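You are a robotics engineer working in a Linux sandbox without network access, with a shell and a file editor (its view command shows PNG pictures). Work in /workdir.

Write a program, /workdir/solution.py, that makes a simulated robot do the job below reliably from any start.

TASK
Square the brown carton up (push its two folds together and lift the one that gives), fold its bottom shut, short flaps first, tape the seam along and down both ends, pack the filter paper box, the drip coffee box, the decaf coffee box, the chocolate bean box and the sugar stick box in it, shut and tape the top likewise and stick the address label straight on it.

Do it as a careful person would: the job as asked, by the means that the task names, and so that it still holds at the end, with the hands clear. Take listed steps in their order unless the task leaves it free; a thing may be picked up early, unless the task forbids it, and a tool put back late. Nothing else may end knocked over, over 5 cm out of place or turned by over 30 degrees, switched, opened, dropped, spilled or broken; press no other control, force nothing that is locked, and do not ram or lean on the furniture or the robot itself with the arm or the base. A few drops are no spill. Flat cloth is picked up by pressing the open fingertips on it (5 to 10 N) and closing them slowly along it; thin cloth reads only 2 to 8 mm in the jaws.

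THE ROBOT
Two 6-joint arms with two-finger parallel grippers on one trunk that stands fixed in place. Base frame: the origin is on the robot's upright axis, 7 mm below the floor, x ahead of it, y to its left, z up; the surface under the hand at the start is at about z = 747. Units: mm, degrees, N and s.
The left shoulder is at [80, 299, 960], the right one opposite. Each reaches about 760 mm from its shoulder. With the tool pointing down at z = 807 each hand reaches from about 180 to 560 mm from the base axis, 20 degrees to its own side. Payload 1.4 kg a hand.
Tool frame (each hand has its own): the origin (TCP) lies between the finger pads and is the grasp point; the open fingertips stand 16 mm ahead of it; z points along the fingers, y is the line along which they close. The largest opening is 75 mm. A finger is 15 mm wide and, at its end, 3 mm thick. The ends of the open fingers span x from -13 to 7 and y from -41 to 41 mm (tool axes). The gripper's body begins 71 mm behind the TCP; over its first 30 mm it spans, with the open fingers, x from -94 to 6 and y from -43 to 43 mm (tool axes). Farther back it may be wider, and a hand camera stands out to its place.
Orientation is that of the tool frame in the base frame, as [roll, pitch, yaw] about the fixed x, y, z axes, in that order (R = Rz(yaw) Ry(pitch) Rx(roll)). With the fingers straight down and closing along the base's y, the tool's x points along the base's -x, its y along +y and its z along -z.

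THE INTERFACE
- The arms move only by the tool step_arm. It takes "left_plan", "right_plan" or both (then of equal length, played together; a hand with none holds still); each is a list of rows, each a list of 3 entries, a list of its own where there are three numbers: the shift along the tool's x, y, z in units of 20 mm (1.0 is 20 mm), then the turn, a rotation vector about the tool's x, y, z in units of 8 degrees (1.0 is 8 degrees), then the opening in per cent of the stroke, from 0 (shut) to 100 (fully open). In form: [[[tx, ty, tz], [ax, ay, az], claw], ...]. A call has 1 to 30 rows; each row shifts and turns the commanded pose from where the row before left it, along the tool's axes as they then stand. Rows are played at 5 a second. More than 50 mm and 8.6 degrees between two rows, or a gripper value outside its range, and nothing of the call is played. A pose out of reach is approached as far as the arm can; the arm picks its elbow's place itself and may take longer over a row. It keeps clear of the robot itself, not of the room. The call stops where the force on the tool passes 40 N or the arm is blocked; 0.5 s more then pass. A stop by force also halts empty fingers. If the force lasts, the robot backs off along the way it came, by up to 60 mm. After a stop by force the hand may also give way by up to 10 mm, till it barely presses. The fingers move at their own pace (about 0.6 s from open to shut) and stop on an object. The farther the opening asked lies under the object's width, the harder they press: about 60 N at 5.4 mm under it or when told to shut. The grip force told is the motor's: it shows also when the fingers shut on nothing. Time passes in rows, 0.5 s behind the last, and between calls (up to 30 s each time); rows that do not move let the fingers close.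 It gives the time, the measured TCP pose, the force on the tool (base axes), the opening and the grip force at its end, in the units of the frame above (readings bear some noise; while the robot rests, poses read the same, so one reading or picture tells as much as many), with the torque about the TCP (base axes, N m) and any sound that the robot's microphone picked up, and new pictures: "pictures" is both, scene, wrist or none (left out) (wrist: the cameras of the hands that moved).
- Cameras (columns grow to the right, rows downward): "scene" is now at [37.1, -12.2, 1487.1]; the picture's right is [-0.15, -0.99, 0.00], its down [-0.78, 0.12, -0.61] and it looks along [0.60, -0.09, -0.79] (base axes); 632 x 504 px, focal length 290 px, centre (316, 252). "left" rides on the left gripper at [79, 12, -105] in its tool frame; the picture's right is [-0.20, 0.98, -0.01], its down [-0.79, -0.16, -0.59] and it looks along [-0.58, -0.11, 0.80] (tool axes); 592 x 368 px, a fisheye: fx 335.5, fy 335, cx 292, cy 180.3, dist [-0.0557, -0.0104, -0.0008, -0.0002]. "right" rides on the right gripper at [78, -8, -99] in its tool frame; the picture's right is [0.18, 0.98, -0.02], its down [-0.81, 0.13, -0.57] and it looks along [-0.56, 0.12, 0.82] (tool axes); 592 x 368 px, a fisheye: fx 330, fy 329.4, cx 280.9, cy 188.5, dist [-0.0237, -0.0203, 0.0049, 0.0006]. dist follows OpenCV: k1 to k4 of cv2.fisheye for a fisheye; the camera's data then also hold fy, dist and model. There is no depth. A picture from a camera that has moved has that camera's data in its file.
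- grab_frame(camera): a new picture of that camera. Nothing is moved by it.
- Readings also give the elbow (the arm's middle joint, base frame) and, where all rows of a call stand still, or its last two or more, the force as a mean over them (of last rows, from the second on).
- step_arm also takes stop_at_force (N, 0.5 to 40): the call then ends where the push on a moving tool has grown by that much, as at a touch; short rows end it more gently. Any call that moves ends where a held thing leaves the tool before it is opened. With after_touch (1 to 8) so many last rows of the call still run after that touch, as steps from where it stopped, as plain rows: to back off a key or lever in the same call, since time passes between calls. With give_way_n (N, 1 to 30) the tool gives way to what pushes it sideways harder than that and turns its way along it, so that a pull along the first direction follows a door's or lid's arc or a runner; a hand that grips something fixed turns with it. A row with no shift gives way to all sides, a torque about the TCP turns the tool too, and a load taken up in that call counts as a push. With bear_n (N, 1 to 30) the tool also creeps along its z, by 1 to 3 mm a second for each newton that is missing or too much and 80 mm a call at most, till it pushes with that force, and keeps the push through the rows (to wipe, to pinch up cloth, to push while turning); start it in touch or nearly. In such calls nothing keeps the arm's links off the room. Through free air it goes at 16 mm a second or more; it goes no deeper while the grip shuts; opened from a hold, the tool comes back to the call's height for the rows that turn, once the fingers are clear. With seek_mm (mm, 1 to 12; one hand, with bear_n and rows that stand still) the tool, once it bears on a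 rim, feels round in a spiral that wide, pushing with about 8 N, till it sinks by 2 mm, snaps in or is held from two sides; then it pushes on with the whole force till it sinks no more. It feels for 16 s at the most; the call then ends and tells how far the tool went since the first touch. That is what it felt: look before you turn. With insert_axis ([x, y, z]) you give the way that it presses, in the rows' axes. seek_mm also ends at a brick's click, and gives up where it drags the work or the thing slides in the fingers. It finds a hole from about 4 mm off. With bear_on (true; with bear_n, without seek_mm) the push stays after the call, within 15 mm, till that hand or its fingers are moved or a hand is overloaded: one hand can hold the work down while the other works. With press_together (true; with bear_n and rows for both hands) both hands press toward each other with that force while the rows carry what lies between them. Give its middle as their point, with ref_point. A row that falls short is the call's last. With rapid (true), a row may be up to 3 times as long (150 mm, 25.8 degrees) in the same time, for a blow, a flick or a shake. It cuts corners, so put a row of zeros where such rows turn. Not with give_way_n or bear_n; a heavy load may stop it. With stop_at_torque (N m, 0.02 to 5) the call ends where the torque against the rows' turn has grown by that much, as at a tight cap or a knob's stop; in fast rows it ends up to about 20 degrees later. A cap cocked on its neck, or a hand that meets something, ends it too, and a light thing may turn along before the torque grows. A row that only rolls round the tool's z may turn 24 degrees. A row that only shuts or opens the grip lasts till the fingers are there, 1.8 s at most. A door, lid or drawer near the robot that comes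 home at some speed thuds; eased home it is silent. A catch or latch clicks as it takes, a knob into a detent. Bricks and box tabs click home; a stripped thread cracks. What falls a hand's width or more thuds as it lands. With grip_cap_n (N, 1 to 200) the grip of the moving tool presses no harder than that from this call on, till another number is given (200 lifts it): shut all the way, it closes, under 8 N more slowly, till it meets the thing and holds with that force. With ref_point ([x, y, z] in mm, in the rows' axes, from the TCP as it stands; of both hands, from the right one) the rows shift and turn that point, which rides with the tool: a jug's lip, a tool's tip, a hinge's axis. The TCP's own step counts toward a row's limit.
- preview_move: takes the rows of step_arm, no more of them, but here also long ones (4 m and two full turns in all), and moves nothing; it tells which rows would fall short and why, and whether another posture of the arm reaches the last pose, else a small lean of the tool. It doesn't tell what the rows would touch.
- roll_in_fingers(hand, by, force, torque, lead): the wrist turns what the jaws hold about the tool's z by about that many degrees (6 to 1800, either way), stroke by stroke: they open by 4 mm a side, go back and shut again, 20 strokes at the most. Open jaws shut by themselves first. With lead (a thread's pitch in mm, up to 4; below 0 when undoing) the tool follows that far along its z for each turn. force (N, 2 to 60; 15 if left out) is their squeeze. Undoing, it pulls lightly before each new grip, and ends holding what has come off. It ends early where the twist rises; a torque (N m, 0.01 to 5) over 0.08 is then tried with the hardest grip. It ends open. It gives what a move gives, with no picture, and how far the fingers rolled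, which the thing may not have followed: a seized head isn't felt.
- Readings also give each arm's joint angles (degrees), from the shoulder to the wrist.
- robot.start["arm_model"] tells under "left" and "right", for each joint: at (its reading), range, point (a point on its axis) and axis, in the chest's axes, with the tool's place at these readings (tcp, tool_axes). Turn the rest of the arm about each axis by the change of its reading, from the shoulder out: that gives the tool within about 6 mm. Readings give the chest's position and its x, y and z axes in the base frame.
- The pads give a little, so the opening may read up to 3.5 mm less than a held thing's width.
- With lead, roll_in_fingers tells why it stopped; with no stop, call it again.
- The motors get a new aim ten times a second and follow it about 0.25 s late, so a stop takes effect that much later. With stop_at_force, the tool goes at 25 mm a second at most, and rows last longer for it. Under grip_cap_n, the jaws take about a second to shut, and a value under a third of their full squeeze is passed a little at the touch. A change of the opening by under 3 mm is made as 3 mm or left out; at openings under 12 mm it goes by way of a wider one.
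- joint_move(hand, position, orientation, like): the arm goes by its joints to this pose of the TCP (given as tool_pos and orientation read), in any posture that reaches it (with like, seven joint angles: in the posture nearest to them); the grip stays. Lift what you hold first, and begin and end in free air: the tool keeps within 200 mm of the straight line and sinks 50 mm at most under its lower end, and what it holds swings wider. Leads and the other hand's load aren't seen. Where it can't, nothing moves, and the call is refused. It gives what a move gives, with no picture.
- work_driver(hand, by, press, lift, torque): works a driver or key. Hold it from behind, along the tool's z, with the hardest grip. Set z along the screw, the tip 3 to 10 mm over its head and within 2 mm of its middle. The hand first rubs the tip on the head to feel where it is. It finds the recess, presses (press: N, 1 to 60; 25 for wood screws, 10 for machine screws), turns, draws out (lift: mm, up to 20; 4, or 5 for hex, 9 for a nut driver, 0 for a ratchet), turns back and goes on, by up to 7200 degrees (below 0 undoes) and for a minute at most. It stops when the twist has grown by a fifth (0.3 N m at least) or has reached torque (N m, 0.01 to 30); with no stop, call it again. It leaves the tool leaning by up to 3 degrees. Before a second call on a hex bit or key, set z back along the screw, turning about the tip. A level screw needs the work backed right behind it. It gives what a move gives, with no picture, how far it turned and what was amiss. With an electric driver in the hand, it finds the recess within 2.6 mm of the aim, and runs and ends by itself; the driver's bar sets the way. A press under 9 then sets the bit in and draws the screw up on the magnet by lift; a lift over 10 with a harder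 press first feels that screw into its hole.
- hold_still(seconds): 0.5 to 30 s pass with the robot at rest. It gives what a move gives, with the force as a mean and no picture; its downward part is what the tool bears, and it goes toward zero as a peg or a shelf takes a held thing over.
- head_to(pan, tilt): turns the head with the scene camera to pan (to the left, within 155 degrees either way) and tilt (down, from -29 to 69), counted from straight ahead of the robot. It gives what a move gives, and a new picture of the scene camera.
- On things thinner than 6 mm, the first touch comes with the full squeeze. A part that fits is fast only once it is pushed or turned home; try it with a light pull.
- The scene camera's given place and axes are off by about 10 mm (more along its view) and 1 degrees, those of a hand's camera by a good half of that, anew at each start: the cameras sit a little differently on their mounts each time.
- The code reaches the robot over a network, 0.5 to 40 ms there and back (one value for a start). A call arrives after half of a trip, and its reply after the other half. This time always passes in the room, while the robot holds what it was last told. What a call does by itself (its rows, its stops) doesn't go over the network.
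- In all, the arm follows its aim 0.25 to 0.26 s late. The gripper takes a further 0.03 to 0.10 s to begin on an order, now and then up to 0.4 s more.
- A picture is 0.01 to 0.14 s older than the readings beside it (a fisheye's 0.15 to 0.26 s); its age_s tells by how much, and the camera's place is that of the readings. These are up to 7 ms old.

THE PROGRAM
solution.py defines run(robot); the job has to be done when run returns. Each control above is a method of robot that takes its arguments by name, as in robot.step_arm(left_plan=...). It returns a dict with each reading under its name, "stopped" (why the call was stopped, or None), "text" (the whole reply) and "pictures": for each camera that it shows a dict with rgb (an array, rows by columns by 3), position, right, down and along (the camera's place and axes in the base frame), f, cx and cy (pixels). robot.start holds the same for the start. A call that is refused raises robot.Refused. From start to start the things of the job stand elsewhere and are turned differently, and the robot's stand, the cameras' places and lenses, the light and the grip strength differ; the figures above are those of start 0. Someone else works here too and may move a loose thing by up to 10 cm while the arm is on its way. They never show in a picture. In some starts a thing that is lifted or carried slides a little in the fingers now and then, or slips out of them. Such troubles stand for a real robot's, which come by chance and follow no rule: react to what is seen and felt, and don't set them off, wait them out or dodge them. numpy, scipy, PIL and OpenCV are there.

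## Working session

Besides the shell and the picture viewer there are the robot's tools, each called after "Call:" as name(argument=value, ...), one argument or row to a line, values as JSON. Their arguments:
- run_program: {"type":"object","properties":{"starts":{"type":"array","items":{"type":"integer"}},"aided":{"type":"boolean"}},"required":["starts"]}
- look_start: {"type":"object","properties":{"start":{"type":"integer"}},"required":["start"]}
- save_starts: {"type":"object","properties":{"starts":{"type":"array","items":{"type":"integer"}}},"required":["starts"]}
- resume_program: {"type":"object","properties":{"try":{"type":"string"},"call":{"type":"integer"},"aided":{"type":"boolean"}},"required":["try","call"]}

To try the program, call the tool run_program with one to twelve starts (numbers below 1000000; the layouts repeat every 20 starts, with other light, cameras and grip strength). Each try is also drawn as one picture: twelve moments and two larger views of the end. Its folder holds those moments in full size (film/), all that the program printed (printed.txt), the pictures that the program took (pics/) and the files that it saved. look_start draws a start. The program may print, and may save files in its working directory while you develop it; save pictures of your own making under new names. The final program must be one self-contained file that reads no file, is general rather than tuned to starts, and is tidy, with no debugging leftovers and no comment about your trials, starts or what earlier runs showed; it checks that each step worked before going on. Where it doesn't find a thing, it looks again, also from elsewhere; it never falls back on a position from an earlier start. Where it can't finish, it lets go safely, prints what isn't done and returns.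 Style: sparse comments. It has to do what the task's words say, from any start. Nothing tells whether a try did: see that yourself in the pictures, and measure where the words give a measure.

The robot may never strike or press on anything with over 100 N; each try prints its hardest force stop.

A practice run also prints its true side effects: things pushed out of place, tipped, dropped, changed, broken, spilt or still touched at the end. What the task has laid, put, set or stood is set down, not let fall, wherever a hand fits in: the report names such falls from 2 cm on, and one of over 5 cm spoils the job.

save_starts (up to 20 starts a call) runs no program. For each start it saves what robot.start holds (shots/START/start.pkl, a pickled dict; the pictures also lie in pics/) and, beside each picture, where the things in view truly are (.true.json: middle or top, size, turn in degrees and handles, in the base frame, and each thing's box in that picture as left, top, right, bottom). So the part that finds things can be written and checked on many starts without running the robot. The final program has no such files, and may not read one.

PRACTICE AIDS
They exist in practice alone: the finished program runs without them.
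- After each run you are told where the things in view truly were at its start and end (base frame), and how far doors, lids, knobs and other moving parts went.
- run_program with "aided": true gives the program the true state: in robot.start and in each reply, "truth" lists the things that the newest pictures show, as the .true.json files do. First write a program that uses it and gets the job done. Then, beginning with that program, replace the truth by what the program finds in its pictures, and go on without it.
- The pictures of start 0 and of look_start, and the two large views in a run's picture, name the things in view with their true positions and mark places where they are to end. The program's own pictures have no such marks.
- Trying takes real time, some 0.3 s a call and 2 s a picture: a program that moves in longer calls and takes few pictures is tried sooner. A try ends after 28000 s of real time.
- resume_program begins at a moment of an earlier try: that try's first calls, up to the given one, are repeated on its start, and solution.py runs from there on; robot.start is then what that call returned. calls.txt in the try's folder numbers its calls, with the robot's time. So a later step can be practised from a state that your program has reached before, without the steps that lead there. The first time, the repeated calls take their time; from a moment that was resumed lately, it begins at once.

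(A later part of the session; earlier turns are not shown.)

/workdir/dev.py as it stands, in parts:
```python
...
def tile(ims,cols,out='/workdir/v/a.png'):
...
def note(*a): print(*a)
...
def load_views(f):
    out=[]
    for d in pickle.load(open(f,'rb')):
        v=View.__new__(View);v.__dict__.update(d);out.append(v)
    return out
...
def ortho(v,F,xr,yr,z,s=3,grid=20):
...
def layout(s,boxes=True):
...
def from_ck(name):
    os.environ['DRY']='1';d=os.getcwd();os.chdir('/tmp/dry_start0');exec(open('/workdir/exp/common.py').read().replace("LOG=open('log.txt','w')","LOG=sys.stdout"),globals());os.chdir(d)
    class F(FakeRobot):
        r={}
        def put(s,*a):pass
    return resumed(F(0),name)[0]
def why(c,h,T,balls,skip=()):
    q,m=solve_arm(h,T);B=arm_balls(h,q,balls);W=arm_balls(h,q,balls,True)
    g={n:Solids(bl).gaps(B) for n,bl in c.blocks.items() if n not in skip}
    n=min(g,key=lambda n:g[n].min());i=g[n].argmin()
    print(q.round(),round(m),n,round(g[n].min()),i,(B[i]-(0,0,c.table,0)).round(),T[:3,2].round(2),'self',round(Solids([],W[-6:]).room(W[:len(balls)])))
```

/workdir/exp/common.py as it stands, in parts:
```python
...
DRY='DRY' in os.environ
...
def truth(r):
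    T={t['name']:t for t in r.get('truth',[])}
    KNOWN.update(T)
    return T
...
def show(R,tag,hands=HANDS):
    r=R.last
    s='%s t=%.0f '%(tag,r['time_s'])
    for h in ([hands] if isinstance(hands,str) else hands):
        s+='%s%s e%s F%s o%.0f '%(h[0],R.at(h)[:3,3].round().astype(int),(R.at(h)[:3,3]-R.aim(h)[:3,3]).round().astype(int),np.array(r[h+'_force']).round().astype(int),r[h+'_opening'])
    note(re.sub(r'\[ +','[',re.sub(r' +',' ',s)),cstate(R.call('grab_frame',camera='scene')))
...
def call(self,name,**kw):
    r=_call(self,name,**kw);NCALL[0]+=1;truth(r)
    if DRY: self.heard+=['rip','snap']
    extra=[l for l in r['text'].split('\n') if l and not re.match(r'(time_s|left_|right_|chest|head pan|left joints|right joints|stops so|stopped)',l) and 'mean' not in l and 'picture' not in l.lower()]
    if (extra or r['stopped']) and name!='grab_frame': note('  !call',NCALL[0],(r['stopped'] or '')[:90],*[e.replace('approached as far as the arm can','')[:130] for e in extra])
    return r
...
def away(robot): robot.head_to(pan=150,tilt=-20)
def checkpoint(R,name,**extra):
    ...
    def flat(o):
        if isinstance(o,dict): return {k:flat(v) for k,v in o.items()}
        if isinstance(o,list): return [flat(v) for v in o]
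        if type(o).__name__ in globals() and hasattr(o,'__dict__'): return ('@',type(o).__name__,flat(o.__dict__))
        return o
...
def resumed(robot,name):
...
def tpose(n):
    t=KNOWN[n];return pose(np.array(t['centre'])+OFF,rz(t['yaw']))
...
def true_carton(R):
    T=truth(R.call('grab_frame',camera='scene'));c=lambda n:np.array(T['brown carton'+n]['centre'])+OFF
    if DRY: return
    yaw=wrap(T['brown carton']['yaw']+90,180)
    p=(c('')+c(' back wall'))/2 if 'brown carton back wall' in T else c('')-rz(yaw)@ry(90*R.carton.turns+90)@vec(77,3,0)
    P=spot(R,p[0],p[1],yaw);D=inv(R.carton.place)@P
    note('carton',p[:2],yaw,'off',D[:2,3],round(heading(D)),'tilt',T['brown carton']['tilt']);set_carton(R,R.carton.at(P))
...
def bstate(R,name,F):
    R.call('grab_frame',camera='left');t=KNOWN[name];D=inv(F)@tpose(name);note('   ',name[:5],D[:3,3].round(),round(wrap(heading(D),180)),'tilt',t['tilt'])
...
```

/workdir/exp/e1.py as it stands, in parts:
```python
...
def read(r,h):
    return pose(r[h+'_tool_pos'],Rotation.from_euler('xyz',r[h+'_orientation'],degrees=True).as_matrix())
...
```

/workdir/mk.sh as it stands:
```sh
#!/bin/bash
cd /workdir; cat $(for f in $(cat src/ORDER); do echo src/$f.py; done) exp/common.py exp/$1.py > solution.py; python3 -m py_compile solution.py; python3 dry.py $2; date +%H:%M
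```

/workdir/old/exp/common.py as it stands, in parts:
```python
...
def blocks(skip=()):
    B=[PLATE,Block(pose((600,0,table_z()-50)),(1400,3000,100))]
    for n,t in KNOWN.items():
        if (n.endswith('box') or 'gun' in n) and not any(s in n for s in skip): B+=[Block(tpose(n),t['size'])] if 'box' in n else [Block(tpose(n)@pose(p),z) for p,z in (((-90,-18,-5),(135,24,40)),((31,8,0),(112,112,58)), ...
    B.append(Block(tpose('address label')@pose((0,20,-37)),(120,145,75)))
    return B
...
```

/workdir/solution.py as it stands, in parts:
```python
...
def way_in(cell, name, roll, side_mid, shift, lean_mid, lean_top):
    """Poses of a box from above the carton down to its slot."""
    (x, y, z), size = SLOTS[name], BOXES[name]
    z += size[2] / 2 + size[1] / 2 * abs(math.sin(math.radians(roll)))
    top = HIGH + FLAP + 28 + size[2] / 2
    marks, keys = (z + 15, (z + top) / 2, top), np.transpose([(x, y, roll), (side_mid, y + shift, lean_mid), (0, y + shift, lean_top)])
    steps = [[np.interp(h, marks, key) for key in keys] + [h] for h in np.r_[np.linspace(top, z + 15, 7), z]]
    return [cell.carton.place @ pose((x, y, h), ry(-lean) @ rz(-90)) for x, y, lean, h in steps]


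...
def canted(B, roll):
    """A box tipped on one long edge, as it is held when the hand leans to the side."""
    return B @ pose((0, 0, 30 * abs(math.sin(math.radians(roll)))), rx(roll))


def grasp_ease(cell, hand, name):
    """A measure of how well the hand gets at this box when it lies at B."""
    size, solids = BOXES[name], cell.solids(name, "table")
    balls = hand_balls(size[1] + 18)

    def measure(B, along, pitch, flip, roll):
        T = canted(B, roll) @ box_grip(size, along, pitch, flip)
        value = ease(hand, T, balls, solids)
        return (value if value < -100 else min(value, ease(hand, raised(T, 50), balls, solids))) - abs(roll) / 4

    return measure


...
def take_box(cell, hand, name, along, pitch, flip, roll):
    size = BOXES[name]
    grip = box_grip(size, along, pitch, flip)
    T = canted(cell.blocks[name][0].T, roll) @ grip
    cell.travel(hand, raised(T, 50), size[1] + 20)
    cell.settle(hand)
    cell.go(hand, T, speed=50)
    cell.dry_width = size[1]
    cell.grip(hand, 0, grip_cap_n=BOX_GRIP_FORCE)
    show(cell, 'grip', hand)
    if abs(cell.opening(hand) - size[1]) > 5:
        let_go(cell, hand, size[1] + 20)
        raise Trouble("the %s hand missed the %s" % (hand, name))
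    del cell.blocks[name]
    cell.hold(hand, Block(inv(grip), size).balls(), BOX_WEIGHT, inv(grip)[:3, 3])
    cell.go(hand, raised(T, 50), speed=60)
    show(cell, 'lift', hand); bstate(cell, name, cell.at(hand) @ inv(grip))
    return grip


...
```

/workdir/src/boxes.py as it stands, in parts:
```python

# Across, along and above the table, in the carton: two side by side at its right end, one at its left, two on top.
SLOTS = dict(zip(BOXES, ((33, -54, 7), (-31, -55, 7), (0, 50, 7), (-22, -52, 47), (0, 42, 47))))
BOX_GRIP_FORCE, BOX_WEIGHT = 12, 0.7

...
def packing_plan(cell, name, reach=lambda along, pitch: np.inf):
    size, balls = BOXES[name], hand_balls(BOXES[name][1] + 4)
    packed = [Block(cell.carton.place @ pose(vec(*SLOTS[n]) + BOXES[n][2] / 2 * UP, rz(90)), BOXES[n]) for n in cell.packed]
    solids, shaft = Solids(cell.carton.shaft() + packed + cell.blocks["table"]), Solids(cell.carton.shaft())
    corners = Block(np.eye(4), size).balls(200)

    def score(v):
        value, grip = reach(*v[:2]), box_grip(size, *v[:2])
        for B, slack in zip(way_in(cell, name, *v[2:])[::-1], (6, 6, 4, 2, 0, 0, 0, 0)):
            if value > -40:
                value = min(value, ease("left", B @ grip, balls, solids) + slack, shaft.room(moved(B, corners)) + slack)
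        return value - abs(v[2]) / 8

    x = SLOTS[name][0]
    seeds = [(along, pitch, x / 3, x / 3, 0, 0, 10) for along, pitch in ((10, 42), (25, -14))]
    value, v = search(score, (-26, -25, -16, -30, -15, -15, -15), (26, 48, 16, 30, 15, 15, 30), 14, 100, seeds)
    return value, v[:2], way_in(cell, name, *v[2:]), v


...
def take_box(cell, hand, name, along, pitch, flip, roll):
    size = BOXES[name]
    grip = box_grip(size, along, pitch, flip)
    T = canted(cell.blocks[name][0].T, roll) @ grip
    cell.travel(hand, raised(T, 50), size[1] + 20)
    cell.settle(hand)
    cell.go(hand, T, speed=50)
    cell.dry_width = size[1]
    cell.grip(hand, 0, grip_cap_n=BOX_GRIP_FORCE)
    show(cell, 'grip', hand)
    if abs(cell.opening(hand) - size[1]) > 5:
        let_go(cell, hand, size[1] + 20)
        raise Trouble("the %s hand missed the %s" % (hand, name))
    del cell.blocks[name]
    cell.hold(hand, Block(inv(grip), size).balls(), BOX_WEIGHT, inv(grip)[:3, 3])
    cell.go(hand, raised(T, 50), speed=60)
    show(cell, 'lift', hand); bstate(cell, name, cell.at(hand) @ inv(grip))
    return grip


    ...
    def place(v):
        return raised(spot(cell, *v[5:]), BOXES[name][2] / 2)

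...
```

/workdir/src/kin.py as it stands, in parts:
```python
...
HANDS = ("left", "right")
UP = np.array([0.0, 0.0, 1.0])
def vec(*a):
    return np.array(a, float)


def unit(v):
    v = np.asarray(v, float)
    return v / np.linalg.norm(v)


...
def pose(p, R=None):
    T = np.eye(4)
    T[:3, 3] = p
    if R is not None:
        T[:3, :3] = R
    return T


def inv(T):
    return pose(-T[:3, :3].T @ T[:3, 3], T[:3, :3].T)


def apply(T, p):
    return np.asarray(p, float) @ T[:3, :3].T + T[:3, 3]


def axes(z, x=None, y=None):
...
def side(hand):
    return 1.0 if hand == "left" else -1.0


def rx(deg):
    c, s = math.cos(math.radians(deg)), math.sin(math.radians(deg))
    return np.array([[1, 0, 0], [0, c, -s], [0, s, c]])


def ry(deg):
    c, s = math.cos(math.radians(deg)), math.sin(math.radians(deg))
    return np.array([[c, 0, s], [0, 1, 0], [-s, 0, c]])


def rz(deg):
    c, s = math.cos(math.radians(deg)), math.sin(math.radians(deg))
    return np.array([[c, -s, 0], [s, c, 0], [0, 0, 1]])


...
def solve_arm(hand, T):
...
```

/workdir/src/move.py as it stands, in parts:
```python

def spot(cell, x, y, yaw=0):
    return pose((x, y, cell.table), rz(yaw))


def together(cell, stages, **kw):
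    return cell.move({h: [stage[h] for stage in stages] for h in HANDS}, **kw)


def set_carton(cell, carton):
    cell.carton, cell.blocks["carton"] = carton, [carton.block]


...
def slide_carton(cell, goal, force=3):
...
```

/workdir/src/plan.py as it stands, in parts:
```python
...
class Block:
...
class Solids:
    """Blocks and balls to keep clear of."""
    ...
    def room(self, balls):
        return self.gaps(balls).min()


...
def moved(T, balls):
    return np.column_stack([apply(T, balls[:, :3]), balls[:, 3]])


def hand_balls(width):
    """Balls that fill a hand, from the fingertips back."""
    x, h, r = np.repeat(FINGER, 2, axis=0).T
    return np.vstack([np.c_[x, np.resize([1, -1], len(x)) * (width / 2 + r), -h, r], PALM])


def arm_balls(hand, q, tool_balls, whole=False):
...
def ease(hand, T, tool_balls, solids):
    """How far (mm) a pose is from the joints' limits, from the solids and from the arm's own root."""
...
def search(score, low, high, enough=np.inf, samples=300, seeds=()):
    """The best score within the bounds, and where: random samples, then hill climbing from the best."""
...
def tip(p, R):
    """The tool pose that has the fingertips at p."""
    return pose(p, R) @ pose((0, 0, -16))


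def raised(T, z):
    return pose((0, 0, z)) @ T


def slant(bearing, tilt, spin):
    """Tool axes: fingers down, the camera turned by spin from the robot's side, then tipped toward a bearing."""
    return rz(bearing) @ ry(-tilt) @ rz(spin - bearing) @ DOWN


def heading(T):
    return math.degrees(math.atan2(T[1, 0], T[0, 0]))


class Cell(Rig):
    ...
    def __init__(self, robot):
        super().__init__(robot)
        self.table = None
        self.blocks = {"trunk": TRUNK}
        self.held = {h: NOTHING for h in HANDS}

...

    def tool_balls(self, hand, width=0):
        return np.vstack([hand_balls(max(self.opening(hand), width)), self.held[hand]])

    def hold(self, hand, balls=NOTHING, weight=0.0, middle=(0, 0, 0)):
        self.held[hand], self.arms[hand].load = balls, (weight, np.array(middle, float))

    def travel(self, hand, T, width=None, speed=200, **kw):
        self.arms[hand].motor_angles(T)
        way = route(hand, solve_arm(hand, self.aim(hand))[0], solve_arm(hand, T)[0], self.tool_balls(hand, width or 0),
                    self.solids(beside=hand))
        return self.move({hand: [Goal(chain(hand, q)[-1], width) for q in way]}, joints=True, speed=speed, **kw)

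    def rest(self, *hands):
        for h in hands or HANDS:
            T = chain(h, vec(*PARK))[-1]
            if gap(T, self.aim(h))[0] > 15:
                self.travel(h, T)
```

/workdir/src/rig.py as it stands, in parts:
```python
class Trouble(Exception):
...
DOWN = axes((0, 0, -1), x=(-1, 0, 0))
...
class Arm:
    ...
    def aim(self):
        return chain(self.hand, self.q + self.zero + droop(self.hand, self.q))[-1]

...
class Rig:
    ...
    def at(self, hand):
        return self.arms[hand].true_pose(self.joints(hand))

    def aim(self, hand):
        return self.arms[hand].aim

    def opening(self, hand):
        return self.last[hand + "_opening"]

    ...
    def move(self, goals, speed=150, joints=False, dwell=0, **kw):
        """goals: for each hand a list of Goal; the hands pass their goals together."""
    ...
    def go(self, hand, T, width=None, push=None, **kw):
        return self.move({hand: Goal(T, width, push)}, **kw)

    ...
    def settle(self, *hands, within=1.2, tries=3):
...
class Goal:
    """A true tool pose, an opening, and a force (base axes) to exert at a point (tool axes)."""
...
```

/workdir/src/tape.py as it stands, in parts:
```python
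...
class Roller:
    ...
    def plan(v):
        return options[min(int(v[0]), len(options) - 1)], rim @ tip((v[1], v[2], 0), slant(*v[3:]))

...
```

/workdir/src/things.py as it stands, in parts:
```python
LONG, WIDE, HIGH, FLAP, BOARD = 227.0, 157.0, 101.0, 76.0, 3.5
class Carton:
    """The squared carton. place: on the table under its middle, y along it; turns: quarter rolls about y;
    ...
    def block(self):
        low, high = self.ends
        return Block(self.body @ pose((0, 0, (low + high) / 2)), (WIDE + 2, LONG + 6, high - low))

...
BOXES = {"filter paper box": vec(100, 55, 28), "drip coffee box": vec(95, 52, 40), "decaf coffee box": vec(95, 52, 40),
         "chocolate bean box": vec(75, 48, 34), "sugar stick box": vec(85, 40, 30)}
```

```bash
cd /workdir && cat > src/fold.py <<'EOF'


def apart(stage, width=0):
    """The room between the two arms at these goals."""
    left, right = (arm_balls(h, solve_arm(h, stage[h].T)[0], hand_balls(width), whole=True) for h in HANDS)
    return Solids([], left).room(right)


def squaring_stage(flat, v, angle, force=0, off=0, dip=None):
    """Fingertips at the two folds when the carton has opened by angle; the right fold is the one that rises."""
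    shift = v[0] * np.interp(angle, (30, 90), (0, 1))
    left = vec(v[1], LONG / 2 - 1.5 + shift + off, np.interp(angle, (20, 45), (0, 3)))
    right = vec(v[1], shift - LONG / 2 - off, 1) + rx(-angle) @ vec(0, -150, 0)
    push = force * flat[:3, :3] @ (unit(left - right) if dip is None else rx(-dip)[:, 1])
    leans = (rx(-35) @ ry(-v[2]) @ rz(v[3]),
             rx(np.interp(angle, (20, 90), (-18, v[4]))) @ ry(-np.interp(angle, (30, 135), v[5:7])) @ rz(v[7]))
    return {h: Goal(flat @ tip(p, R @ DOWN), 0, f) for h, p, R, f in zip(HANDS, (left, right), leans, (-push * (1, 1, 0), push))}


def squaring_plan(cell, flat):
    solids, fist, others = cell.solids("carton", "table"), hand_balls(0), cell.solids("carton", "table", "trunk")
    usual = vec(np.clip(60 - flat[1, 3], -105, 0), 0, 10, 0, -35, 15, 25, 0)

    def score(v):
        stages = [squaring_stage(flat, v, 0, off=13)] + [squaring_stage(flat, v, a) for a in (45, 90, 136)]
        poses = [(h, s[h].T) for s in stages[:3] for h in HANDS] + [("right", stages[3]["right"].T)]
        poses += [(h, raised(stages[0][h].T, 50)) for h in HANDS]
        value = min([15, apart(stages[2]) - 30] + [ease(h, T, fist, solids) for h, T in poses])
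        value = min(value, others.room(Carton(flat @ pose((0, v[0], 0))).block.balls(60)) - 20)
        return value - np.dot(np.abs(v - usual), (0.01, 0.08, 0.04, 0.02, 0.06, 0.04, 0.04, 0.04))

    return search(score, (-200, -25, -5, -30, -35, -5, 5, -30), (40, 25, 35, 30, -15, 35, 50, 30), 14.9, 40, [usual])


def square_up(cell, flat, force=26):
    value, v = squaring_plan(cell, flat)
    note('square', round(value), v.round())
    if value < -3:
        raise Trouble("the hands cannot get at the carton's folds")
    start = squaring_stage(flat, v, 0, off=13)
    for h in HANDS:
        cell.travel(h, raised(start[h].T, 50), 0)
    cell.settle(*HANDS)
    cell.move({h: [g.T, Goal(g.T, push=-3 * UP)] for h, g in start.items()}, speed=60, dwell=2)
    floor = {h: cell.at(h)[2, 3] - start[h].T[2, 3] + (h == "right") for h in HANDS}
    note(floor)

    def stage(*a, **kw):
        goals = squaring_stage(flat, v, *a, **kw)
        for h in HANDS:
            goals[h].T = raised(goals[h].T, floor[h])
        return goals

    together(cell, [stage(*a) for a in ((0, 0), (0, 7), (10, 9), (10, force))], speed=30, dwell=2)
    show(cell, 'open')
    together(cell, [stage(*a) for a in ((15, force - 4), (22, force - 7), (30, 15), (45, 10), (60, 7), (75, 5), (90, 4))], speed=40)
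    show(cell, '90')
    cell.move({"right": stage(95, 7, dip=72)["right"]}, dwell=2)
    cell.move({"left": [stage(90, off=3)["left"], raised(stage(90, off=30)["left"].T, 50)]}, speed=60)
    set_carton(cell, Carton(flat @ pose((0, v[0], 0))))
    cell.rest("left")
    cell.move({"right": [stage(*a, dip=75)["right"] for a in ((110, 6), (120, 5), (130, 4.5), (136, 4))]}, speed=40, dwell=15)
    show(cell, 'over', 'right')
    back = [stage(*a, dip=75)["right"] for a in ((125, 2), (110, 1), (100, 0))]
    cell.move({"right": back + [raised(back[-1].T, 35)]}, speed=40)


def flap_stroke(cell, hand, bearing, touch, width, style, last, usual, low, high):
    """A function that gives the goal for pushing a flap at some angle; style(v, angle) turns the hand."""
    hinge, solids, balls = cell.carton.hinge(bearing), cell.solids("carton"), hand_balls(width)

    def goal(v, angle, force=0):
        face = hinge @ pose((0, 0, 0), ry(-angle))
        return Goal(tip(apply(face, touch), cell.carton.place[:3, :3] @ style(v, angle)), width, -force * face[:3, 0])

    def score(v):
        return min([25] + [ease(hand, goal(v, a).T, balls, solids) for a in np.linspace(-25, last, 5)]) - np.abs(v - usual).sum() / 10

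    value, v = search(score, low, high, 24.9, 20, [usual])
    note('flap', bearing, round(value), v.round())
    if value < 0:
        raise Trouble("the %s hand cannot get at the carton's flap" % hand)
    return lambda *a: goal(v, *a)


def short_stroke(cell, hand, last):
    def style(v, angle):
        tilt = np.interp(angle, (0, 110, 170), (v[2], 35, 12))
        return ry(-v[0]) @ axes(rx(-side(hand) * tilt) @ -UP, x=(0, side(hand), 0)) @ rz(v[1])

    return flap_stroke(cell, hand, 90 * side(hand), (6, 0, 55), 0, style, last, (12, 0, 55), (-5, -20, 40), (14, 20, 60))


def long_strokes(cell):
    def near(v, angle):
        return ry(-np.interp(angle, (50, 90), v)) @ DOWN

    def far(v, angle):
        return ry(np.interp(angle, (0, 90), v[:2])) @ axes(rx(-v[2]) @ -UP, x=(0, 1, 0)) @ rz(v[3])

    tilt = 75 if cell.carton.turns == 3 else 64
    return {"left": flap_stroke(cell, "left", 0, (5, -5, 58), 0, far, 92, (-8, 15, 50, 0), (-10, -5, 30, -30), (5, 20, 60, 30)),
            "right": flap_stroke(cell, "right", 180, (3, 0, 60), 60, near, 92, (tilt, 60), (55, 40), (80, 70))}


def push_flaps(cell, strokes, *steps, **kw):
    cell.move({h: [stroke(*step) for step in steps] for h, stroke in strokes.items()}, **kw)


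def fold_short_flaps(cell, last):
    strokes = {h: short_stroke(cell, h, last) for h in HANDS}
    for h in HANDS:
        cell.travel(h, strokes[h](-22).T, 0)
    cell.settle(*HANDS)
    push_flaps(cell, strokes, (0,), *[(a, min(5, 1 + a / 25)) for a in np.linspace(15, last, 9)], speed=45, dwell=25)
    show(cell, 'short')
    push_flaps(cell, strokes, (last - 20, 2), *[(a,) for a in np.linspace(last - 45, -25, 5)], speed=70)


def tuck_short_flaps(cell, near):
    """The short flaps spring up: the left hand's sloping edge holds both down till the near long flap covers them."""
    rim, solids, fist = cell.carton.rim, cell.solids("carton"), hand_balls(0)

    def sole(v, z):
        return rim @ pose((26, 0, z), rz(v[0]) @ ry(-v[1])) @ tip((0, -58, 0), axes(rx(-38.3) @ -UP, x=(0, -1, 0)))

    value, v = search(lambda v: min([20] + [ease("left", sole(v, z), fist, solids) for z in (0, 95)]) - np.abs(v).sum() / 4,
                      (-12, -5), (12, 8), 19.9, 20, [(0, 0)])
    note('sole', round(value), v)
    cell.travel("right", near(-22).T, 60)
    cell.travel("left", sole(v, 95), 0)
    cell.settle(*HANDS)
    cell.move({"left": [sole(v, 45), Goal(sole(v, 20), push=-3 * UP), Goal(sole(v, 0), push=-6 * UP)]}, speed=40, dwell=2)
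    show(cell, 'sole')
    for angle, force in ((0, 0), (10, 3), (25, 4), (48, 4)):
        together(cell, [{"left": Goal(sole(v, 0), push=-6 * UP - 0.6 * force * rim[:3, 0]), "right": near(angle, force)}], speed=40, dwell=1)
        show(cell, 'near%d' % angle)
    cell.go("left", sole(v, 95), speed=60)
    show(cell, 'out')


def fold_flaps(cell):
    top = cell.carton.turns == 3
    fold_short_flaps(cell, 102 if top else 170)
    strokes = long_strokes(cell)
    if top:
        near = strokes["right"]
        tuck_short_flaps(cell, near)
        strokes["right"] = lambda angle, force=4: near(max(angle, 48), force)
    else:
        cell.travel("right", strokes["right"](-22).T, 60)
    cell.travel("left", strokes["left"](-22).T, 0)
    push_flaps(cell, strokes, (0,), (10, 3), (25, 5), (45, 5), (70, 5), (92, 6), speed=40, dwell=25)
    show(cell, 'long')
    push_flaps(cell, long_strokes(cell), (70, 2), (45,), (15,), (-22,), speed=70)
EOF
python3 - <<'EOF'
import re
p='/workdir/src/boxes.py';s=open(p).read()
s=s.replace('''# Across, along and above the table, in the carton: two side by side at its right end, one at its left, two on top.
SLOTS = dict(zip(BOXES, ((33, -54, 7), (-31, -55, 7), (0, 50, 7), (-22, -52, 47), (0, 42, 47))))
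BOX_GRIP_FORCE, BOX_WEIGHT = 12, 0.7''','''# Across, along and above the table, in the carton: one at its left end, two side by side at its right, two on top.
SLOTS = dict(zip(BOXES, ((0, 53, 7), (33, -59, 7), (-33, -59, 7), (0, 45, 35), (0, -50, 47))))
SQUEEZE = dict(zip(BOXES, (11, 20, 20, 20, 20)))
WEIGHTS = dict(zip(BOXES, (0.5, 2, 2, 1.5, 1.2)))''')
s=s.replace('''    x = SLOTS[name][0]
    seeds = [(along, pitch, x / 3, x / 3, 0, 0, 10) for along, pitch in ((10, 42), (25, -14))]
    value, v = search(score, (-26, -25, -16, -30, -15, -15, -15), (26, 48, 16, 30, 15, 15, 30), 14, 100, seeds)''','''    x, end = SLOTS[name][0], size[0] / 2 - 11
    seeds = [(along, pitch, x / 3, x / 3, 0, 0, 10) for along, pitch in ((10, 42), (-25, 15), (end, -6))]
    value, v = search(score, (-end, -25, -16, -30, -15, -15, -15), (end, 48, 16, 30, 15, 15, 30), 14, 100, seeds)''')
s=s.replace("return value - abs(v[2]) / 8","return value - abs(v[2]) / 8 - abs(v[0]) / 15")
s=s.replace("grip_cap_n=BOX_GRIP_FORCE","grip_cap_n=SQUEEZE[name]").replace("BOX_WEIGHT","WEIGHTS[name]")
s=s.replace('''    cell.go(hand, T, speed=50)
    cell.dry_width''','''    cell.go(hand, raised(T, 3), speed=50)
    cell.dry_width''')
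open(p,'w').write(s)
EOF
echo "kin cam rig calib plan things move fold tape boxes" > src/ORDER
cat > /tmp/a.py <<'EOF'
exec(open('/workdir/dev.py').read())
for sp in ((462,130,0),(430,110,0),(400,100,0)):
    c=layout(0,False);set_carton(c,Carton(spot(c,*sp),3));c.packed=[]
    for n in BOXES:
        val,_,_,v=packing_plan(c,n);print(n[:5],round(val,1),v.round());c.packed.append(n)
for s in range(20):
    c=layout(s,False);t=time.time();val,v=squaring_plan(c,c.flat);print(s,c.flat[:2,3].round(),round(heading(c.flat)),round(val),v.round(),round(time.time()-t,1))
EOF
python3 /tmp/a.py
```

```text
filte 2.7 [39. -7.  8.  3. -3. -8. 18.]
drip  6.9 [ 11.  41.  15. -24.   6. -12.  15.]
decaf 4.9 [  0.  33. -11.  -7.   6. -11.  24.]
choco 9.0 [ 15. -15.   5.  14.  -3.  -0.   9.]
sugar 10.5 [ 9. 40.  0.  2. -6. -7. -4.]
filte 2.1 [39. -7. 12.  6. -4. -7. 10.]
drip  6.9 [ 11.  41.  15. -24.   6. -12.  15.]
decaf 4.9 [  0.  34. -11.  18.   4.   1.   0.]
choco 8.8 [ 21. -13.   4.   8.  -0.  -4.  20.]
sugar 10.5 [ 9. 40. -0.  5. -6. -1. -0.]
filte -0.5 [ 39.  -6.   5. -11.   4.   7.   1.]
drip  6.9 [ 11.  41.  15. -24.   6. -12.  15.]
decaf 4.9 [  0.  34. -11. -18.   3. -13.   4.]
choco 8.8 [ 26. -11.   2. -15.   2.  -3.  25.]
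sugar 10.5 [ 9. 40. -0.  5. -6. -1. -0.]
0 [436.  54.] -4 13 [ -2.  -3.  11.  -0. -29.  35.  45.  -0.] 2.5
1 [354. 103.] 6 13 [-43. -10.  10.   2. -28.  28.  26.   0.] 2.5
2 [473.  69.] 4 13 [-14.  -1.  16.   0. -27.  34.  41.   1.] 2.5
3 [467. 238.] -23 11 [-178.    0.   19.   -3.  -15.   15.   45.  -21.] 2.4
4 [340. 191.] 14 14 [-107.    0.    7.   -0.  -32.   15.   32.   -0.] 2.5
5 [448.  -3.] -13 14 [-52.  -0.  10.   0. -33.  15.  30.   1.] 2.5
6 [364.  28.] 9 -10 [ -1. -25.  10.   0. -35.  35.  25.  30.] 2.4
7 [534. 223.] -27 -1 [-184.    0.   33.  -23.  -15.   15.   50.  -30.] 2.3
8 [497. 174.] -25 11 [-153.    0.   28.    0.  -17.   15.   46.  -10.] 2.4
9 [366.  93.] -9 14 [-38.  -0.  10.  -0. -21.  15.  31.  -0.] 2.5
10 [391.  27.] -4 -15 [-12.   0.  10.   0. -33.  15.  31.   6.] 2.5
11 [444.  29.] 17 -10 [-12.  25.  10.   0. -35.   3.  27.  -3.] 2.5
12 [280.  78.] 11 12 [-53.  13.  -5.  26. -35.  16.  25.  19.] 2.5
13 [427. 175.] 18 14 [-108.    0.   10.   -0.  -35.   15.   35.   -8.] 2.5
14 [521. 123.] -1 12 [-80. -20.  17.  -0. -34.  19.  50.   0.] 2.5
15 [403.  87.] 13 14 [-27.  -0.  10.  -0. -35.  29.  34.   8.] 2.5
16 [514.  74.] -11 11 [-77. -13.  17.  -9. -35.  35.  50.  -0.] 2.5
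17 [358. 159.] -1 14 [-100.    0.   10.   -0.  -27.   15.   32.   -0.] 2.4
18 [433. 101.] -9 12 [-90. -23.  10.   1. -26.  15.  30.   9.] 2.5
19 [453.  50.] 11 -8 [ -5. -24.  10.   0. -34.  16.  30.   3.] 2.5
```

```bash
cd /workdir && cat > /tmp/a.py <<'EOF'
exec(open('/workdir/dev.py').read())
ims=[]
for s in (6,10,11,19):
    c=layout(s,False);V=load_views(f'/workdir/cal/{s}_fitted.pkl')
    G=inv(c.flat)@c.gun_home;print(s,G[:3,3].round(),round(heading(G)))
    v=vec(0,0,10,0,-35,15,25,0)
    for a,off in ((0,13),(0,0),(45,0)):
        why(c,'right',squaring_stage(c.flat,v,a,off=off)['right'].T,hand_balls(0),('table',))
    ims.append(ortho(V[-1],c.flat,(-160,200),(-440,-180),8,1.6,40))
tile(ims,2)
print([round(Solids(layout(s).blocks['gun']).room(layout(s).blocks['carton'][0].balls(5))) for s in range(20)])
EOF
python3 /tmp/a.py
```

```text
6 [ -16. -311.   29.] -19
[ 18.  33. 118.  16. 110.   5.] 57 gun -22 9 [ 398. -244.   20.    3.] [ 0.3  -0.25 -0.92] self 175
[ 21.  34. 117.  17. 110.   7.] 58 gun -17 9 [ 396. -231.   20.    3.] [ 0.3  -0.25 -0.92] self 176
[ 30.  24. 104.  44. 118.  16.] 44 gun 54 1 [ 393. -191.  108.    2.] [ 0.34 -0.34 -0.88] self 148
10 [ -21. -327.   29.] 1
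[ 19.  33. 122.  17. 112.  19.] 53 gun -15 7 [ 378. -248.   14.    2.] [ 0.24 -0.32 -0.92] self 167
[ 21.  34. 121.  19. 112.  22.] 54 gun -4 1 [ 368. -237.    2.    2.] [ 0.24 -0.32 -0.92] self 172
[ 31.  26. 104.  49. 119.  31.] 39 gun 63 1 [ 371. -193.  108.    2.] [ 0.25 -0.41 -0.88] self 153
11 [ -46. -320.   29.] -14
[ 15.  51.  85.  28. 107.  -7.] 47 gun -13 5 [ 517. -237.   11.    2.] [ 0.33 -0.21 -0.92] self 231
[ 17.  51.  85.  28. 107.  -5.] 46 gun -2 1 [ 516. -226.    2.    2.] [ 0.33 -0.21 -0.92] self 230
[ 24.  42.  77.  47. 115.   1.] 36 gun 64 1 [ 503. -184.  108.    2.] [ 0.38 -0.29 -0.88] self 187
19 [ -14. -339.   29.] 25
[ 17.  49.  87.  31. 109.   2.] 49 gun -18 17 [ 525. -207.   43.    4.] [ 0.31 -0.24 -0.92] self 225
[ 19.  49.  86.  32. 109.   3.] 47 gun -6 17 [ 522. -195.   43.    4.] [ 0.31 -0.24 -0.92] self 225
[ 27.  43.  73.  54. 117.  10.] 31 gun 62 1 [ 490. -168.  108.    2.] [ 0.35 -0.33 -0.88] self 176
[-4, 15, 16, 67, 33, 15, -12, 31, 44, -4, 1, -6, 56, 29, 6, 15, -6, -5, 15, -12]
```

View /workdir/v/a.png

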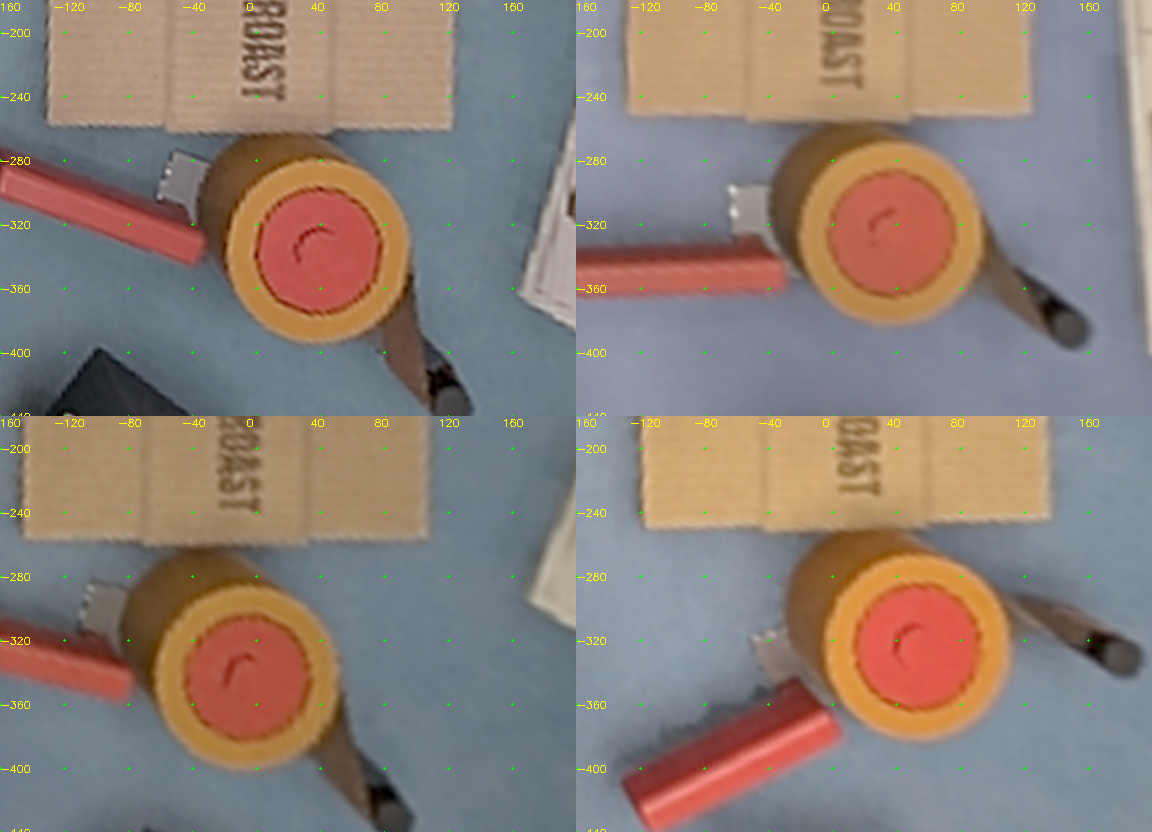

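```bash
cd /workdir && cat > src/boxes.py <<'EOF'


# Across, along and above the table, in the carton: one at its left end, two side by side at its right, two on top.
SLOTS = dict(zip(BOXES, ((0, 53, 7), (33, -59, 7), (-33, -59, 7), (0, 45, 35), (0, -50, 47))))
SQUEEZE = dict(zip(BOXES, (11, 20, 20, 20, 20)))
WEIGHTS = dict(zip(BOXES, (0.5, 2, 2, 1.5, 1.2)))


def box_grip(size, along, pitch, flip=0):
    return pose((0, 0, 0), rz(180 * (flip > 0))) @ pose((along, 0, max(21 - size[2] / 2, size[2] / 2 - 13)), ry(-pitch) @ DOWN)


def way_in(carton, name, roll, side_mid, shift, lean_mid, lean_top):
    """Poses of a box from above the carton down to its slot."""
    (x, y, z), size = SLOTS[name], BOXES[name]
    z += size[2] / 2 + size[1] / 2 * abs(math.sin(math.radians(roll)))
    top = HIGH + FLAP + 28 + size[2] / 2
    marks, keys = (z + 15, (z + top) / 2, top), np.transpose([(x, y, roll), (side_mid, y + shift, lean_mid), (0, y + shift, lean_top)])
    steps = [[np.interp(h, marks, key) for key in keys] + [h] for h in np.r_[np.linspace(top, z + 15, 7), z]]
    return [carton.place @ pose((x, y, h), ry(-lean) @ rz(-90)) for x, y, lean, h in steps]


def packing_plan(cell, carton, name, reach=lambda along, pitch: np.inf):
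    size, balls = BOXES[name], hand_balls(BOXES[name][1] + 4)
    earlier = list(BOXES)[:list(BOXES).index(name)]
    packed = [Block(carton.place @ pose(vec(*SLOTS[n]) + BOXES[n][2] / 2 * UP, rz(90)), BOXES[n]) for n in earlier]
    solids, shaft = Solids(carton.shaft() + packed + cell.blocks["table"]), Solids(carton.shaft())
    corners = Block(np.eye(4), size).balls(200)

    def score(v):
        value, grip = reach(*v[:2]), box_grip(size, *v[:2])
        for B, slack, mouth in zip(way_in(carton, name, *v[2:])[::-1], (6, 6, 4, 2, 0, 0, 0, 0), (9, 9, 6, 3, 0, -3, -3, 0)):
            if value > -40:
                value = min(value, ease("left", B @ grip, balls, solids) + slack, shaft.room(moved(B, corners)) + mouth)
        return value - abs(v[2]) / 8 - abs(v[0]) * WEIGHTS[name] / 30

    x, end = SLOTS[name][0], size[0] / 2 - 11
    seeds = [(along, pitch, x / 3, x / 3, -SLOTS[name][1] / 7, 0, 10) for along, pitch in ((10, 42), (-25, 15), (end, -6))]
    value, v = search(score, (-end, -25, -16, -30, -15, -15, -15), (end, 48, 16, 30, 15, 15, 30), 14, 100, seeds)
    return value, v[:2], way_in(carton, name, *v[2:])


def canted(B, roll):
    """A box tipped on one long edge, as it is held when the hand leans to the side."""
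    return B @ pose((0, 0, 30 * abs(math.sin(math.radians(roll)))), rx(roll))


def grasp_ease(cell, hand, name, more=()):
    """A measure of how well the hand gets at this box when it lies at B."""
    size, solids = cell.blocks[name][0].size, Solids(cell.solids(name, "table").blocks + list(more))
    balls = hand_balls(size[1] + 18)

    def measure(B, along, pitch, flip, roll=0):
        T = canted(B, roll) @ box_grip(size, along, pitch, flip)
        value = ease(hand, T, balls, solids)
        return (value if value < -100 else min(value, ease(hand, raised(T, 50), balls, solids))) - abs(roll) / 4

    return measure


GRASPS = (-26, -25, -1, -12), (26, 48, 1, 12)


def best_grasp(measure, B):
    return search(lambda v: measure(B, *v), *GRASPS, 12, 80)


def take_box(cell, hand, name, along, pitch, flip, roll=0):
    size = cell.blocks[name][0].size
    grip = box_grip(size, along, pitch, flip)
    T = canted(cell.blocks[name][0].T, roll) @ grip
    cell.travel(hand, raised(T, 50), size[1] + 20)
    cell.settle(hand)
    cell.go(hand, raised(T, 2), speed=50)
    cell.dry_width = size[1]
    cell.grip(hand, 0, grip_cap_n=SQUEEZE[name])
    show(cell, 'grip', hand)
    if abs(cell.opening(hand) - size[1]) > 5:
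        let_go(cell, hand, size[1] + 20)
        raise Trouble("the %s hand missed the %s" % (hand, name))
    del cell.blocks[name]
    cell.hold(hand, Block(inv(grip), size).balls(), WEIGHTS[name], inv(grip)[:3, 3])
    cell.go(hand, raised(T, 50), speed=60)
    bstate(cell, name, cell.at(hand) @ inv(grip))
    return grip


def let_go(cell, hand, width):
    cell.hold(hand)
    cell.grip(hand, width)
    cell.go(hand, raised(cell.aim(hand), 50), speed=80)


def shift_box(cell, name, zone):
    """Sets a box down clear of the zone, where the left hand can take it as packing needs."""
    B, size, plans = cell.blocks[name][0].T, cell.blocks[name][0].size, []
    carton = Carton(spot(cell, *BENCH), 3)
    grasp, later = packing_plan(cell, carton, name)[1], grasp_ease(cell, "left", name, [carton.block])
    others, zone = cell.solids(name, "table"), Solids(zone)

    def place(v):
        return raised(spot(cell, *v[-3:]), size[2] / 2)

    def fit(v):
        outline = Block(place(v), size).balls(25)
        return min(others.room(outline) - 15, zone.room(outline) + 8, cell.inland(outline).min() - 5, later(place(v), *grasp, 0))

    spots = [(x, y, yaw) for x in range(240, 640, 50) for y in range(280, 640, 50) for yaw in range(-100, 101, 25)]
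    spots = sorted(spots, key=fit)[-40:]
    for hand in HANDS:
        measure = grasp_ease(cell, hand, name)

        def score(v):
            value = measure(B, *v[:4])
            return value if value < -100 else min(value + 6, measure(place(v), *v[:2], *v[4:6]), fit(v))

        value, first = best_grasp(measure, B)
        if value > -3:
            seeds = [np.r_[first, flip, 0, s] for s in spots for flip in (-1, 1)]
            plans.append(search(score, GRASPS[0] + (-1, -8, 200, 150, -130), GRASPS[1] + (1, 8, 660, 640, 130), 14, 0, seeds) + (hand,))
    value, v, hand = max(plans, key=lambda plan: plan[0], default=(-1, None, None))
    note('shift', name, hand, round(value), v)
    if value < 3:
        return False
    take_box(cell, hand, name, *v[:4])
    T = canted(place(v), v[5]) @ box_grip(size, *v[:2], v[4])
    cell.travel(hand, raised(T, 50), speed=150)
    cell.go(hand, T, speed=40, dwell=1)
    let_go(cell, hand, size[1] + 18)
    cell.blocks[name] = [Block(place(v), size)]
    bstate(cell, name, place(v))
    return True


def drag_plan(cell, hand, name, worth):
    """The best shift by worth(new pose) for a thing under the open fingertips, and the hand's pose on it."""
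    block, solids, balls = cell.blocks[name][0], cell.solids(name), hand_balls(26)
    outline, others = block.balls(25), cell.solids(name, "table")
    tight = min(12, others.room(outline) - 1)

    def grip(v):
        back = -unit((*v[:2], 1e-6)) * (block.size[1] / 2 - 12 if name in BOXES else 0)
        return tip(apply(block.T, (0, 0, block.size[2] / 2)) + back, slant(v[2], v[3], v[2])) @ pose((-7, 0, 0))

    def score(v):
        T, steps = grip(v), [pose((*v[:2] * s, 0)) for s in (0.1, 0.25, 0.5, 0.75, 1)]
        clear = min(others.room(moved(D, outline)) for D in steps) - tight
        clear = min([0, clear, cell.inland(moved(steps[-1], outline)).min() + 20]
                    + [ease(hand, raised(P, z), balls[8:], solids) - 8 for P in (T, steps[-1] @ T) for z in (0, 30)])
        return 10 * clear + worth(steps[-1] @ block.T) - np.hypot(*v[:2]) / 20 - v[3] / 30

    value, v = search(score, (-200, -150, -70, 5), (60, 280, 70, 56), samples=150)
    return value, grip(v), vec(*v[:2], 0)


def drag(cell, hand, name, T, shift, force):
    note('drag', name, hand, shift.round())
    cell.travel(hand, raised(T, 30), 26)
    cell.settle(hand)
    push = force * (0.2 * unit(shift) - UP)
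    end = pose(shift) @ T
    cell.move({hand: [T, Goal(T, push=-force * UP), Goal(T, push=push), Goal(end, push=push), end, raised(end, 30)]}, speed=40)
    cell.blocks[name] = [Block(pose(shift) @ b.T, b.size) for b in cell.blocks[name]]


def fetch_box(cell, name):
    """Draws a box that is out of reach, or hemmed in, to a better place."""
    block, others = cell.blocks[name][0], cell.solids(name, "table")

    def worth(B):
        far = np.hypot(*(B[:2, 3] - (60, 300)))
        return -max(far - 490, 260 - far, 0) + 2 * min(others.room(Block(B, block.size).balls(25)) - 30, 0)

    value, T, shift = drag_plan(cell, "left", name, worth)
    if value < worth(block.T) + 10:
        return False
    drag(cell, "left", name, T, shift, SQUEEZE[name])
    return True


def clear_boxes(cell, zone):
    """Moves the boxes out of the zone, and those that the standing carton would put out of reach."""
    standing = [Carton(spot(cell, *BENCH), 3).block]

    def in_the_way(name):
        return Solids(zone).room(cell.blocks[name][0].balls(25)) < -8

    def awkward(name):
        return best_grasp(grasp_ease(cell, "left", name, standing), cell.blocks[name][0].T)[0] < 3

    for _ in range(16):
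        see_boxes(cell)
        waiting = sorted((n for n in BOXES if in_the_way(n) or awkward(n)), key=lambda n: cell.blocks[n][0].T[0, 3])
        if not any(shift_box(cell, n, zone) for n in waiting) and not any(fetch_box(cell, n) for n in waiting):
            break
    note('left', [(n, in_the_way(n)) for n in waiting])


def pack_box(cell, name):
    best = packing_plan(cell, cell.carton, name)[0]
    for attempt in range(3):
        see_boxes(cell)
        B, measure = cell.blocks[name][0].T, grasp_ease(cell, "left", name)
        value, grasp, way = packing_plan(cell, cell.carton, name, lambda *g: 2 + max(measure(B, *g, flip) for flip in (-1, 1)))
        note('pack', name, round(best), grasp, round(value))
        if value > best - 2.5:
            break
        shift_box(cell, name, []) or fetch_box(cell, name)
    take_box(cell, "left", name, *grasp, max((-1, 1), key=lambda flip: measure(B, *grasp, flip)))
    grip = box_grip(BOXES[name], *grasp)
    cell.travel("left", way[0] @ grip, speed=150)
    cell.settle("left")
    cell.move({"left": [B @ grip for B in way[1:]]}, speed=50, dwell=1)
    show(cell, 'in', 'left')
    cell.hold("left")
    cell.grip("left", BOXES[name][1] + 7)
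    cell.move({"left": [B @ grip for B in way[-2::-1]]}, speed=70)
    cell.packed.append(name)
    see_carton(cell)
    bstate(cell, name, cell.carton.place)
EOF
python3 - <<'EOF'
p='/workdir/src/plan.py';s=open(p).read()
s=s.replace('''        self.table = None
''','''        self.table, self.edges = None, None
''')
s=s.replace('''    def tool_balls(self, hand''','''    def inland(self, points):
        """How far these points lie inside the table's edges."""
        return -(points[..., :2] @ self.edges[:, :2].T + self.edges[:, 2]).max(-1)

    def tool_balls(self, hand''')
open(p,'w').write(s)
p='/workdir/src/move.py';s=open(p).read()
s=s.replace('''def spot(cell''','''BENCH = (462, 135, -2)


def spot(cell''',1)
open(p,'w').write(s)
p='/workdir/exp/common.py';s=open(p).read()
s+='''if 'see_boxes' not in globals():
    def see_boxes(R):
        if not DRY:
            R.rest();T=truth(R.call('grab_frame',camera='scene'))
            for n in BOXES:
                if n in T and n not in R.packed: R.blocks[n]=[Block(tpose(n),BOXES[n])]
'''
open(p,'w').write(s)
EOF
cat > exp/e41.py <<'EOF'
def run(robot):
    R,x=resumed(robot,'p0');R.rest();true_carton(R);R.packed=[];R.edges=np.array([[-1,0,200],[0,1,-560],[1,0,-760.]])
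    clear_boxes(R,[Block(spot(R,375,90),(450,480,200))])
    slide_carton(R,spot(R,*BENCH));true_carton(R)
    checkpoint(R,'q0')
    for n in BOXES: pack_box(R,n)
    checkpoint(R,'q1')
    fold_flaps(R);R.rest();true_carton(R);show(R,'end')
    checkpoint(R,'q2')
    away(robot)
EOF
time ./mk.sh e41; grep -v t= /tmp/dry_start0/log.txt | grep -v "^   " | cut -c1-150 | head -20
```

```text
pack sugar stick box 11 [10.6 39.7] 11
    sugar [  0.   0. -50.] 0 tilt 0
    sugar [-147.  224.   15.] 10 tilt 0
CK q1 dry_start0 call 334
flap 90.0 24 [12. -7. 53.]
flap -90.0 25 [12.  0. 55.]
flap 0 25 [-8. 15. 50.  0.]
flap 180 25 [75. 60.]
sole 20 [0. 0.]
flap 0 25 [-8. 15. 50.  0.]
flap 180 25 [75. 60.]
CK q2 dry_start0 call 364
CK q2 dry_start0 call 364
dry ok
04:02
shift chocolate bean box left 45 [-19.   27.7   0.1  -4.6  -1.    0.  340.  480.    0. ]
shift drip coffee box left 34 [ 16.1  15.9  -0.4  -2.1  -1.    0.  490.  430.  -75. ]
shift filter paper box left 13 [ -5.3  44.2   0.2   5.4   0.8   0.2 246.4 469.7 -90.1]
left []
CK q0 dry_start0 call 256
pack filter paper box 6 [39.  -8.3] 6
pack drip coffee box 7 [15.5 43.4] 7
pack decaf coffee box 5 [ 0.  32.6] -110
shift decaf coffee box left 23 [ -2.6  33.1  -0.5 -10.8  -1.    0.  590.  430.   75. ]
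pack decaf coffee box 5 [-0.1 32.4] 5
pack chocolate bean box 9 [  8.2 -17.4] 9
pack sugar stick box 11 [10.6 39.7] 11
CK q1 dry_start0 call 334
flap 90.0 24 [12. -7. 53.]
flap -90.0 25 [12.  0. 55.]
flap 0 25 [-8. 15. 50.  0.]
flap 180 25 [75. 60.]
sole 20 [0. 0.]
flap 0 25 [-8. 15. 50.  0.]
flap 180 25 [75. 60.]
real	0m30.957s
user	0m31.074s
sys	0m0.068s
```

```bash
cd /workdir && sed -i "s/resumed(robot,'p0')/resumed(robot,'h5')/; s/^    clear_boxes/    stand_carton(R,spot(R,415,60,0));true_carton(R)\n    clear_boxes/" exp/e41.py && ./mk.sh e41 | tail -2
```

```text
04:02
```

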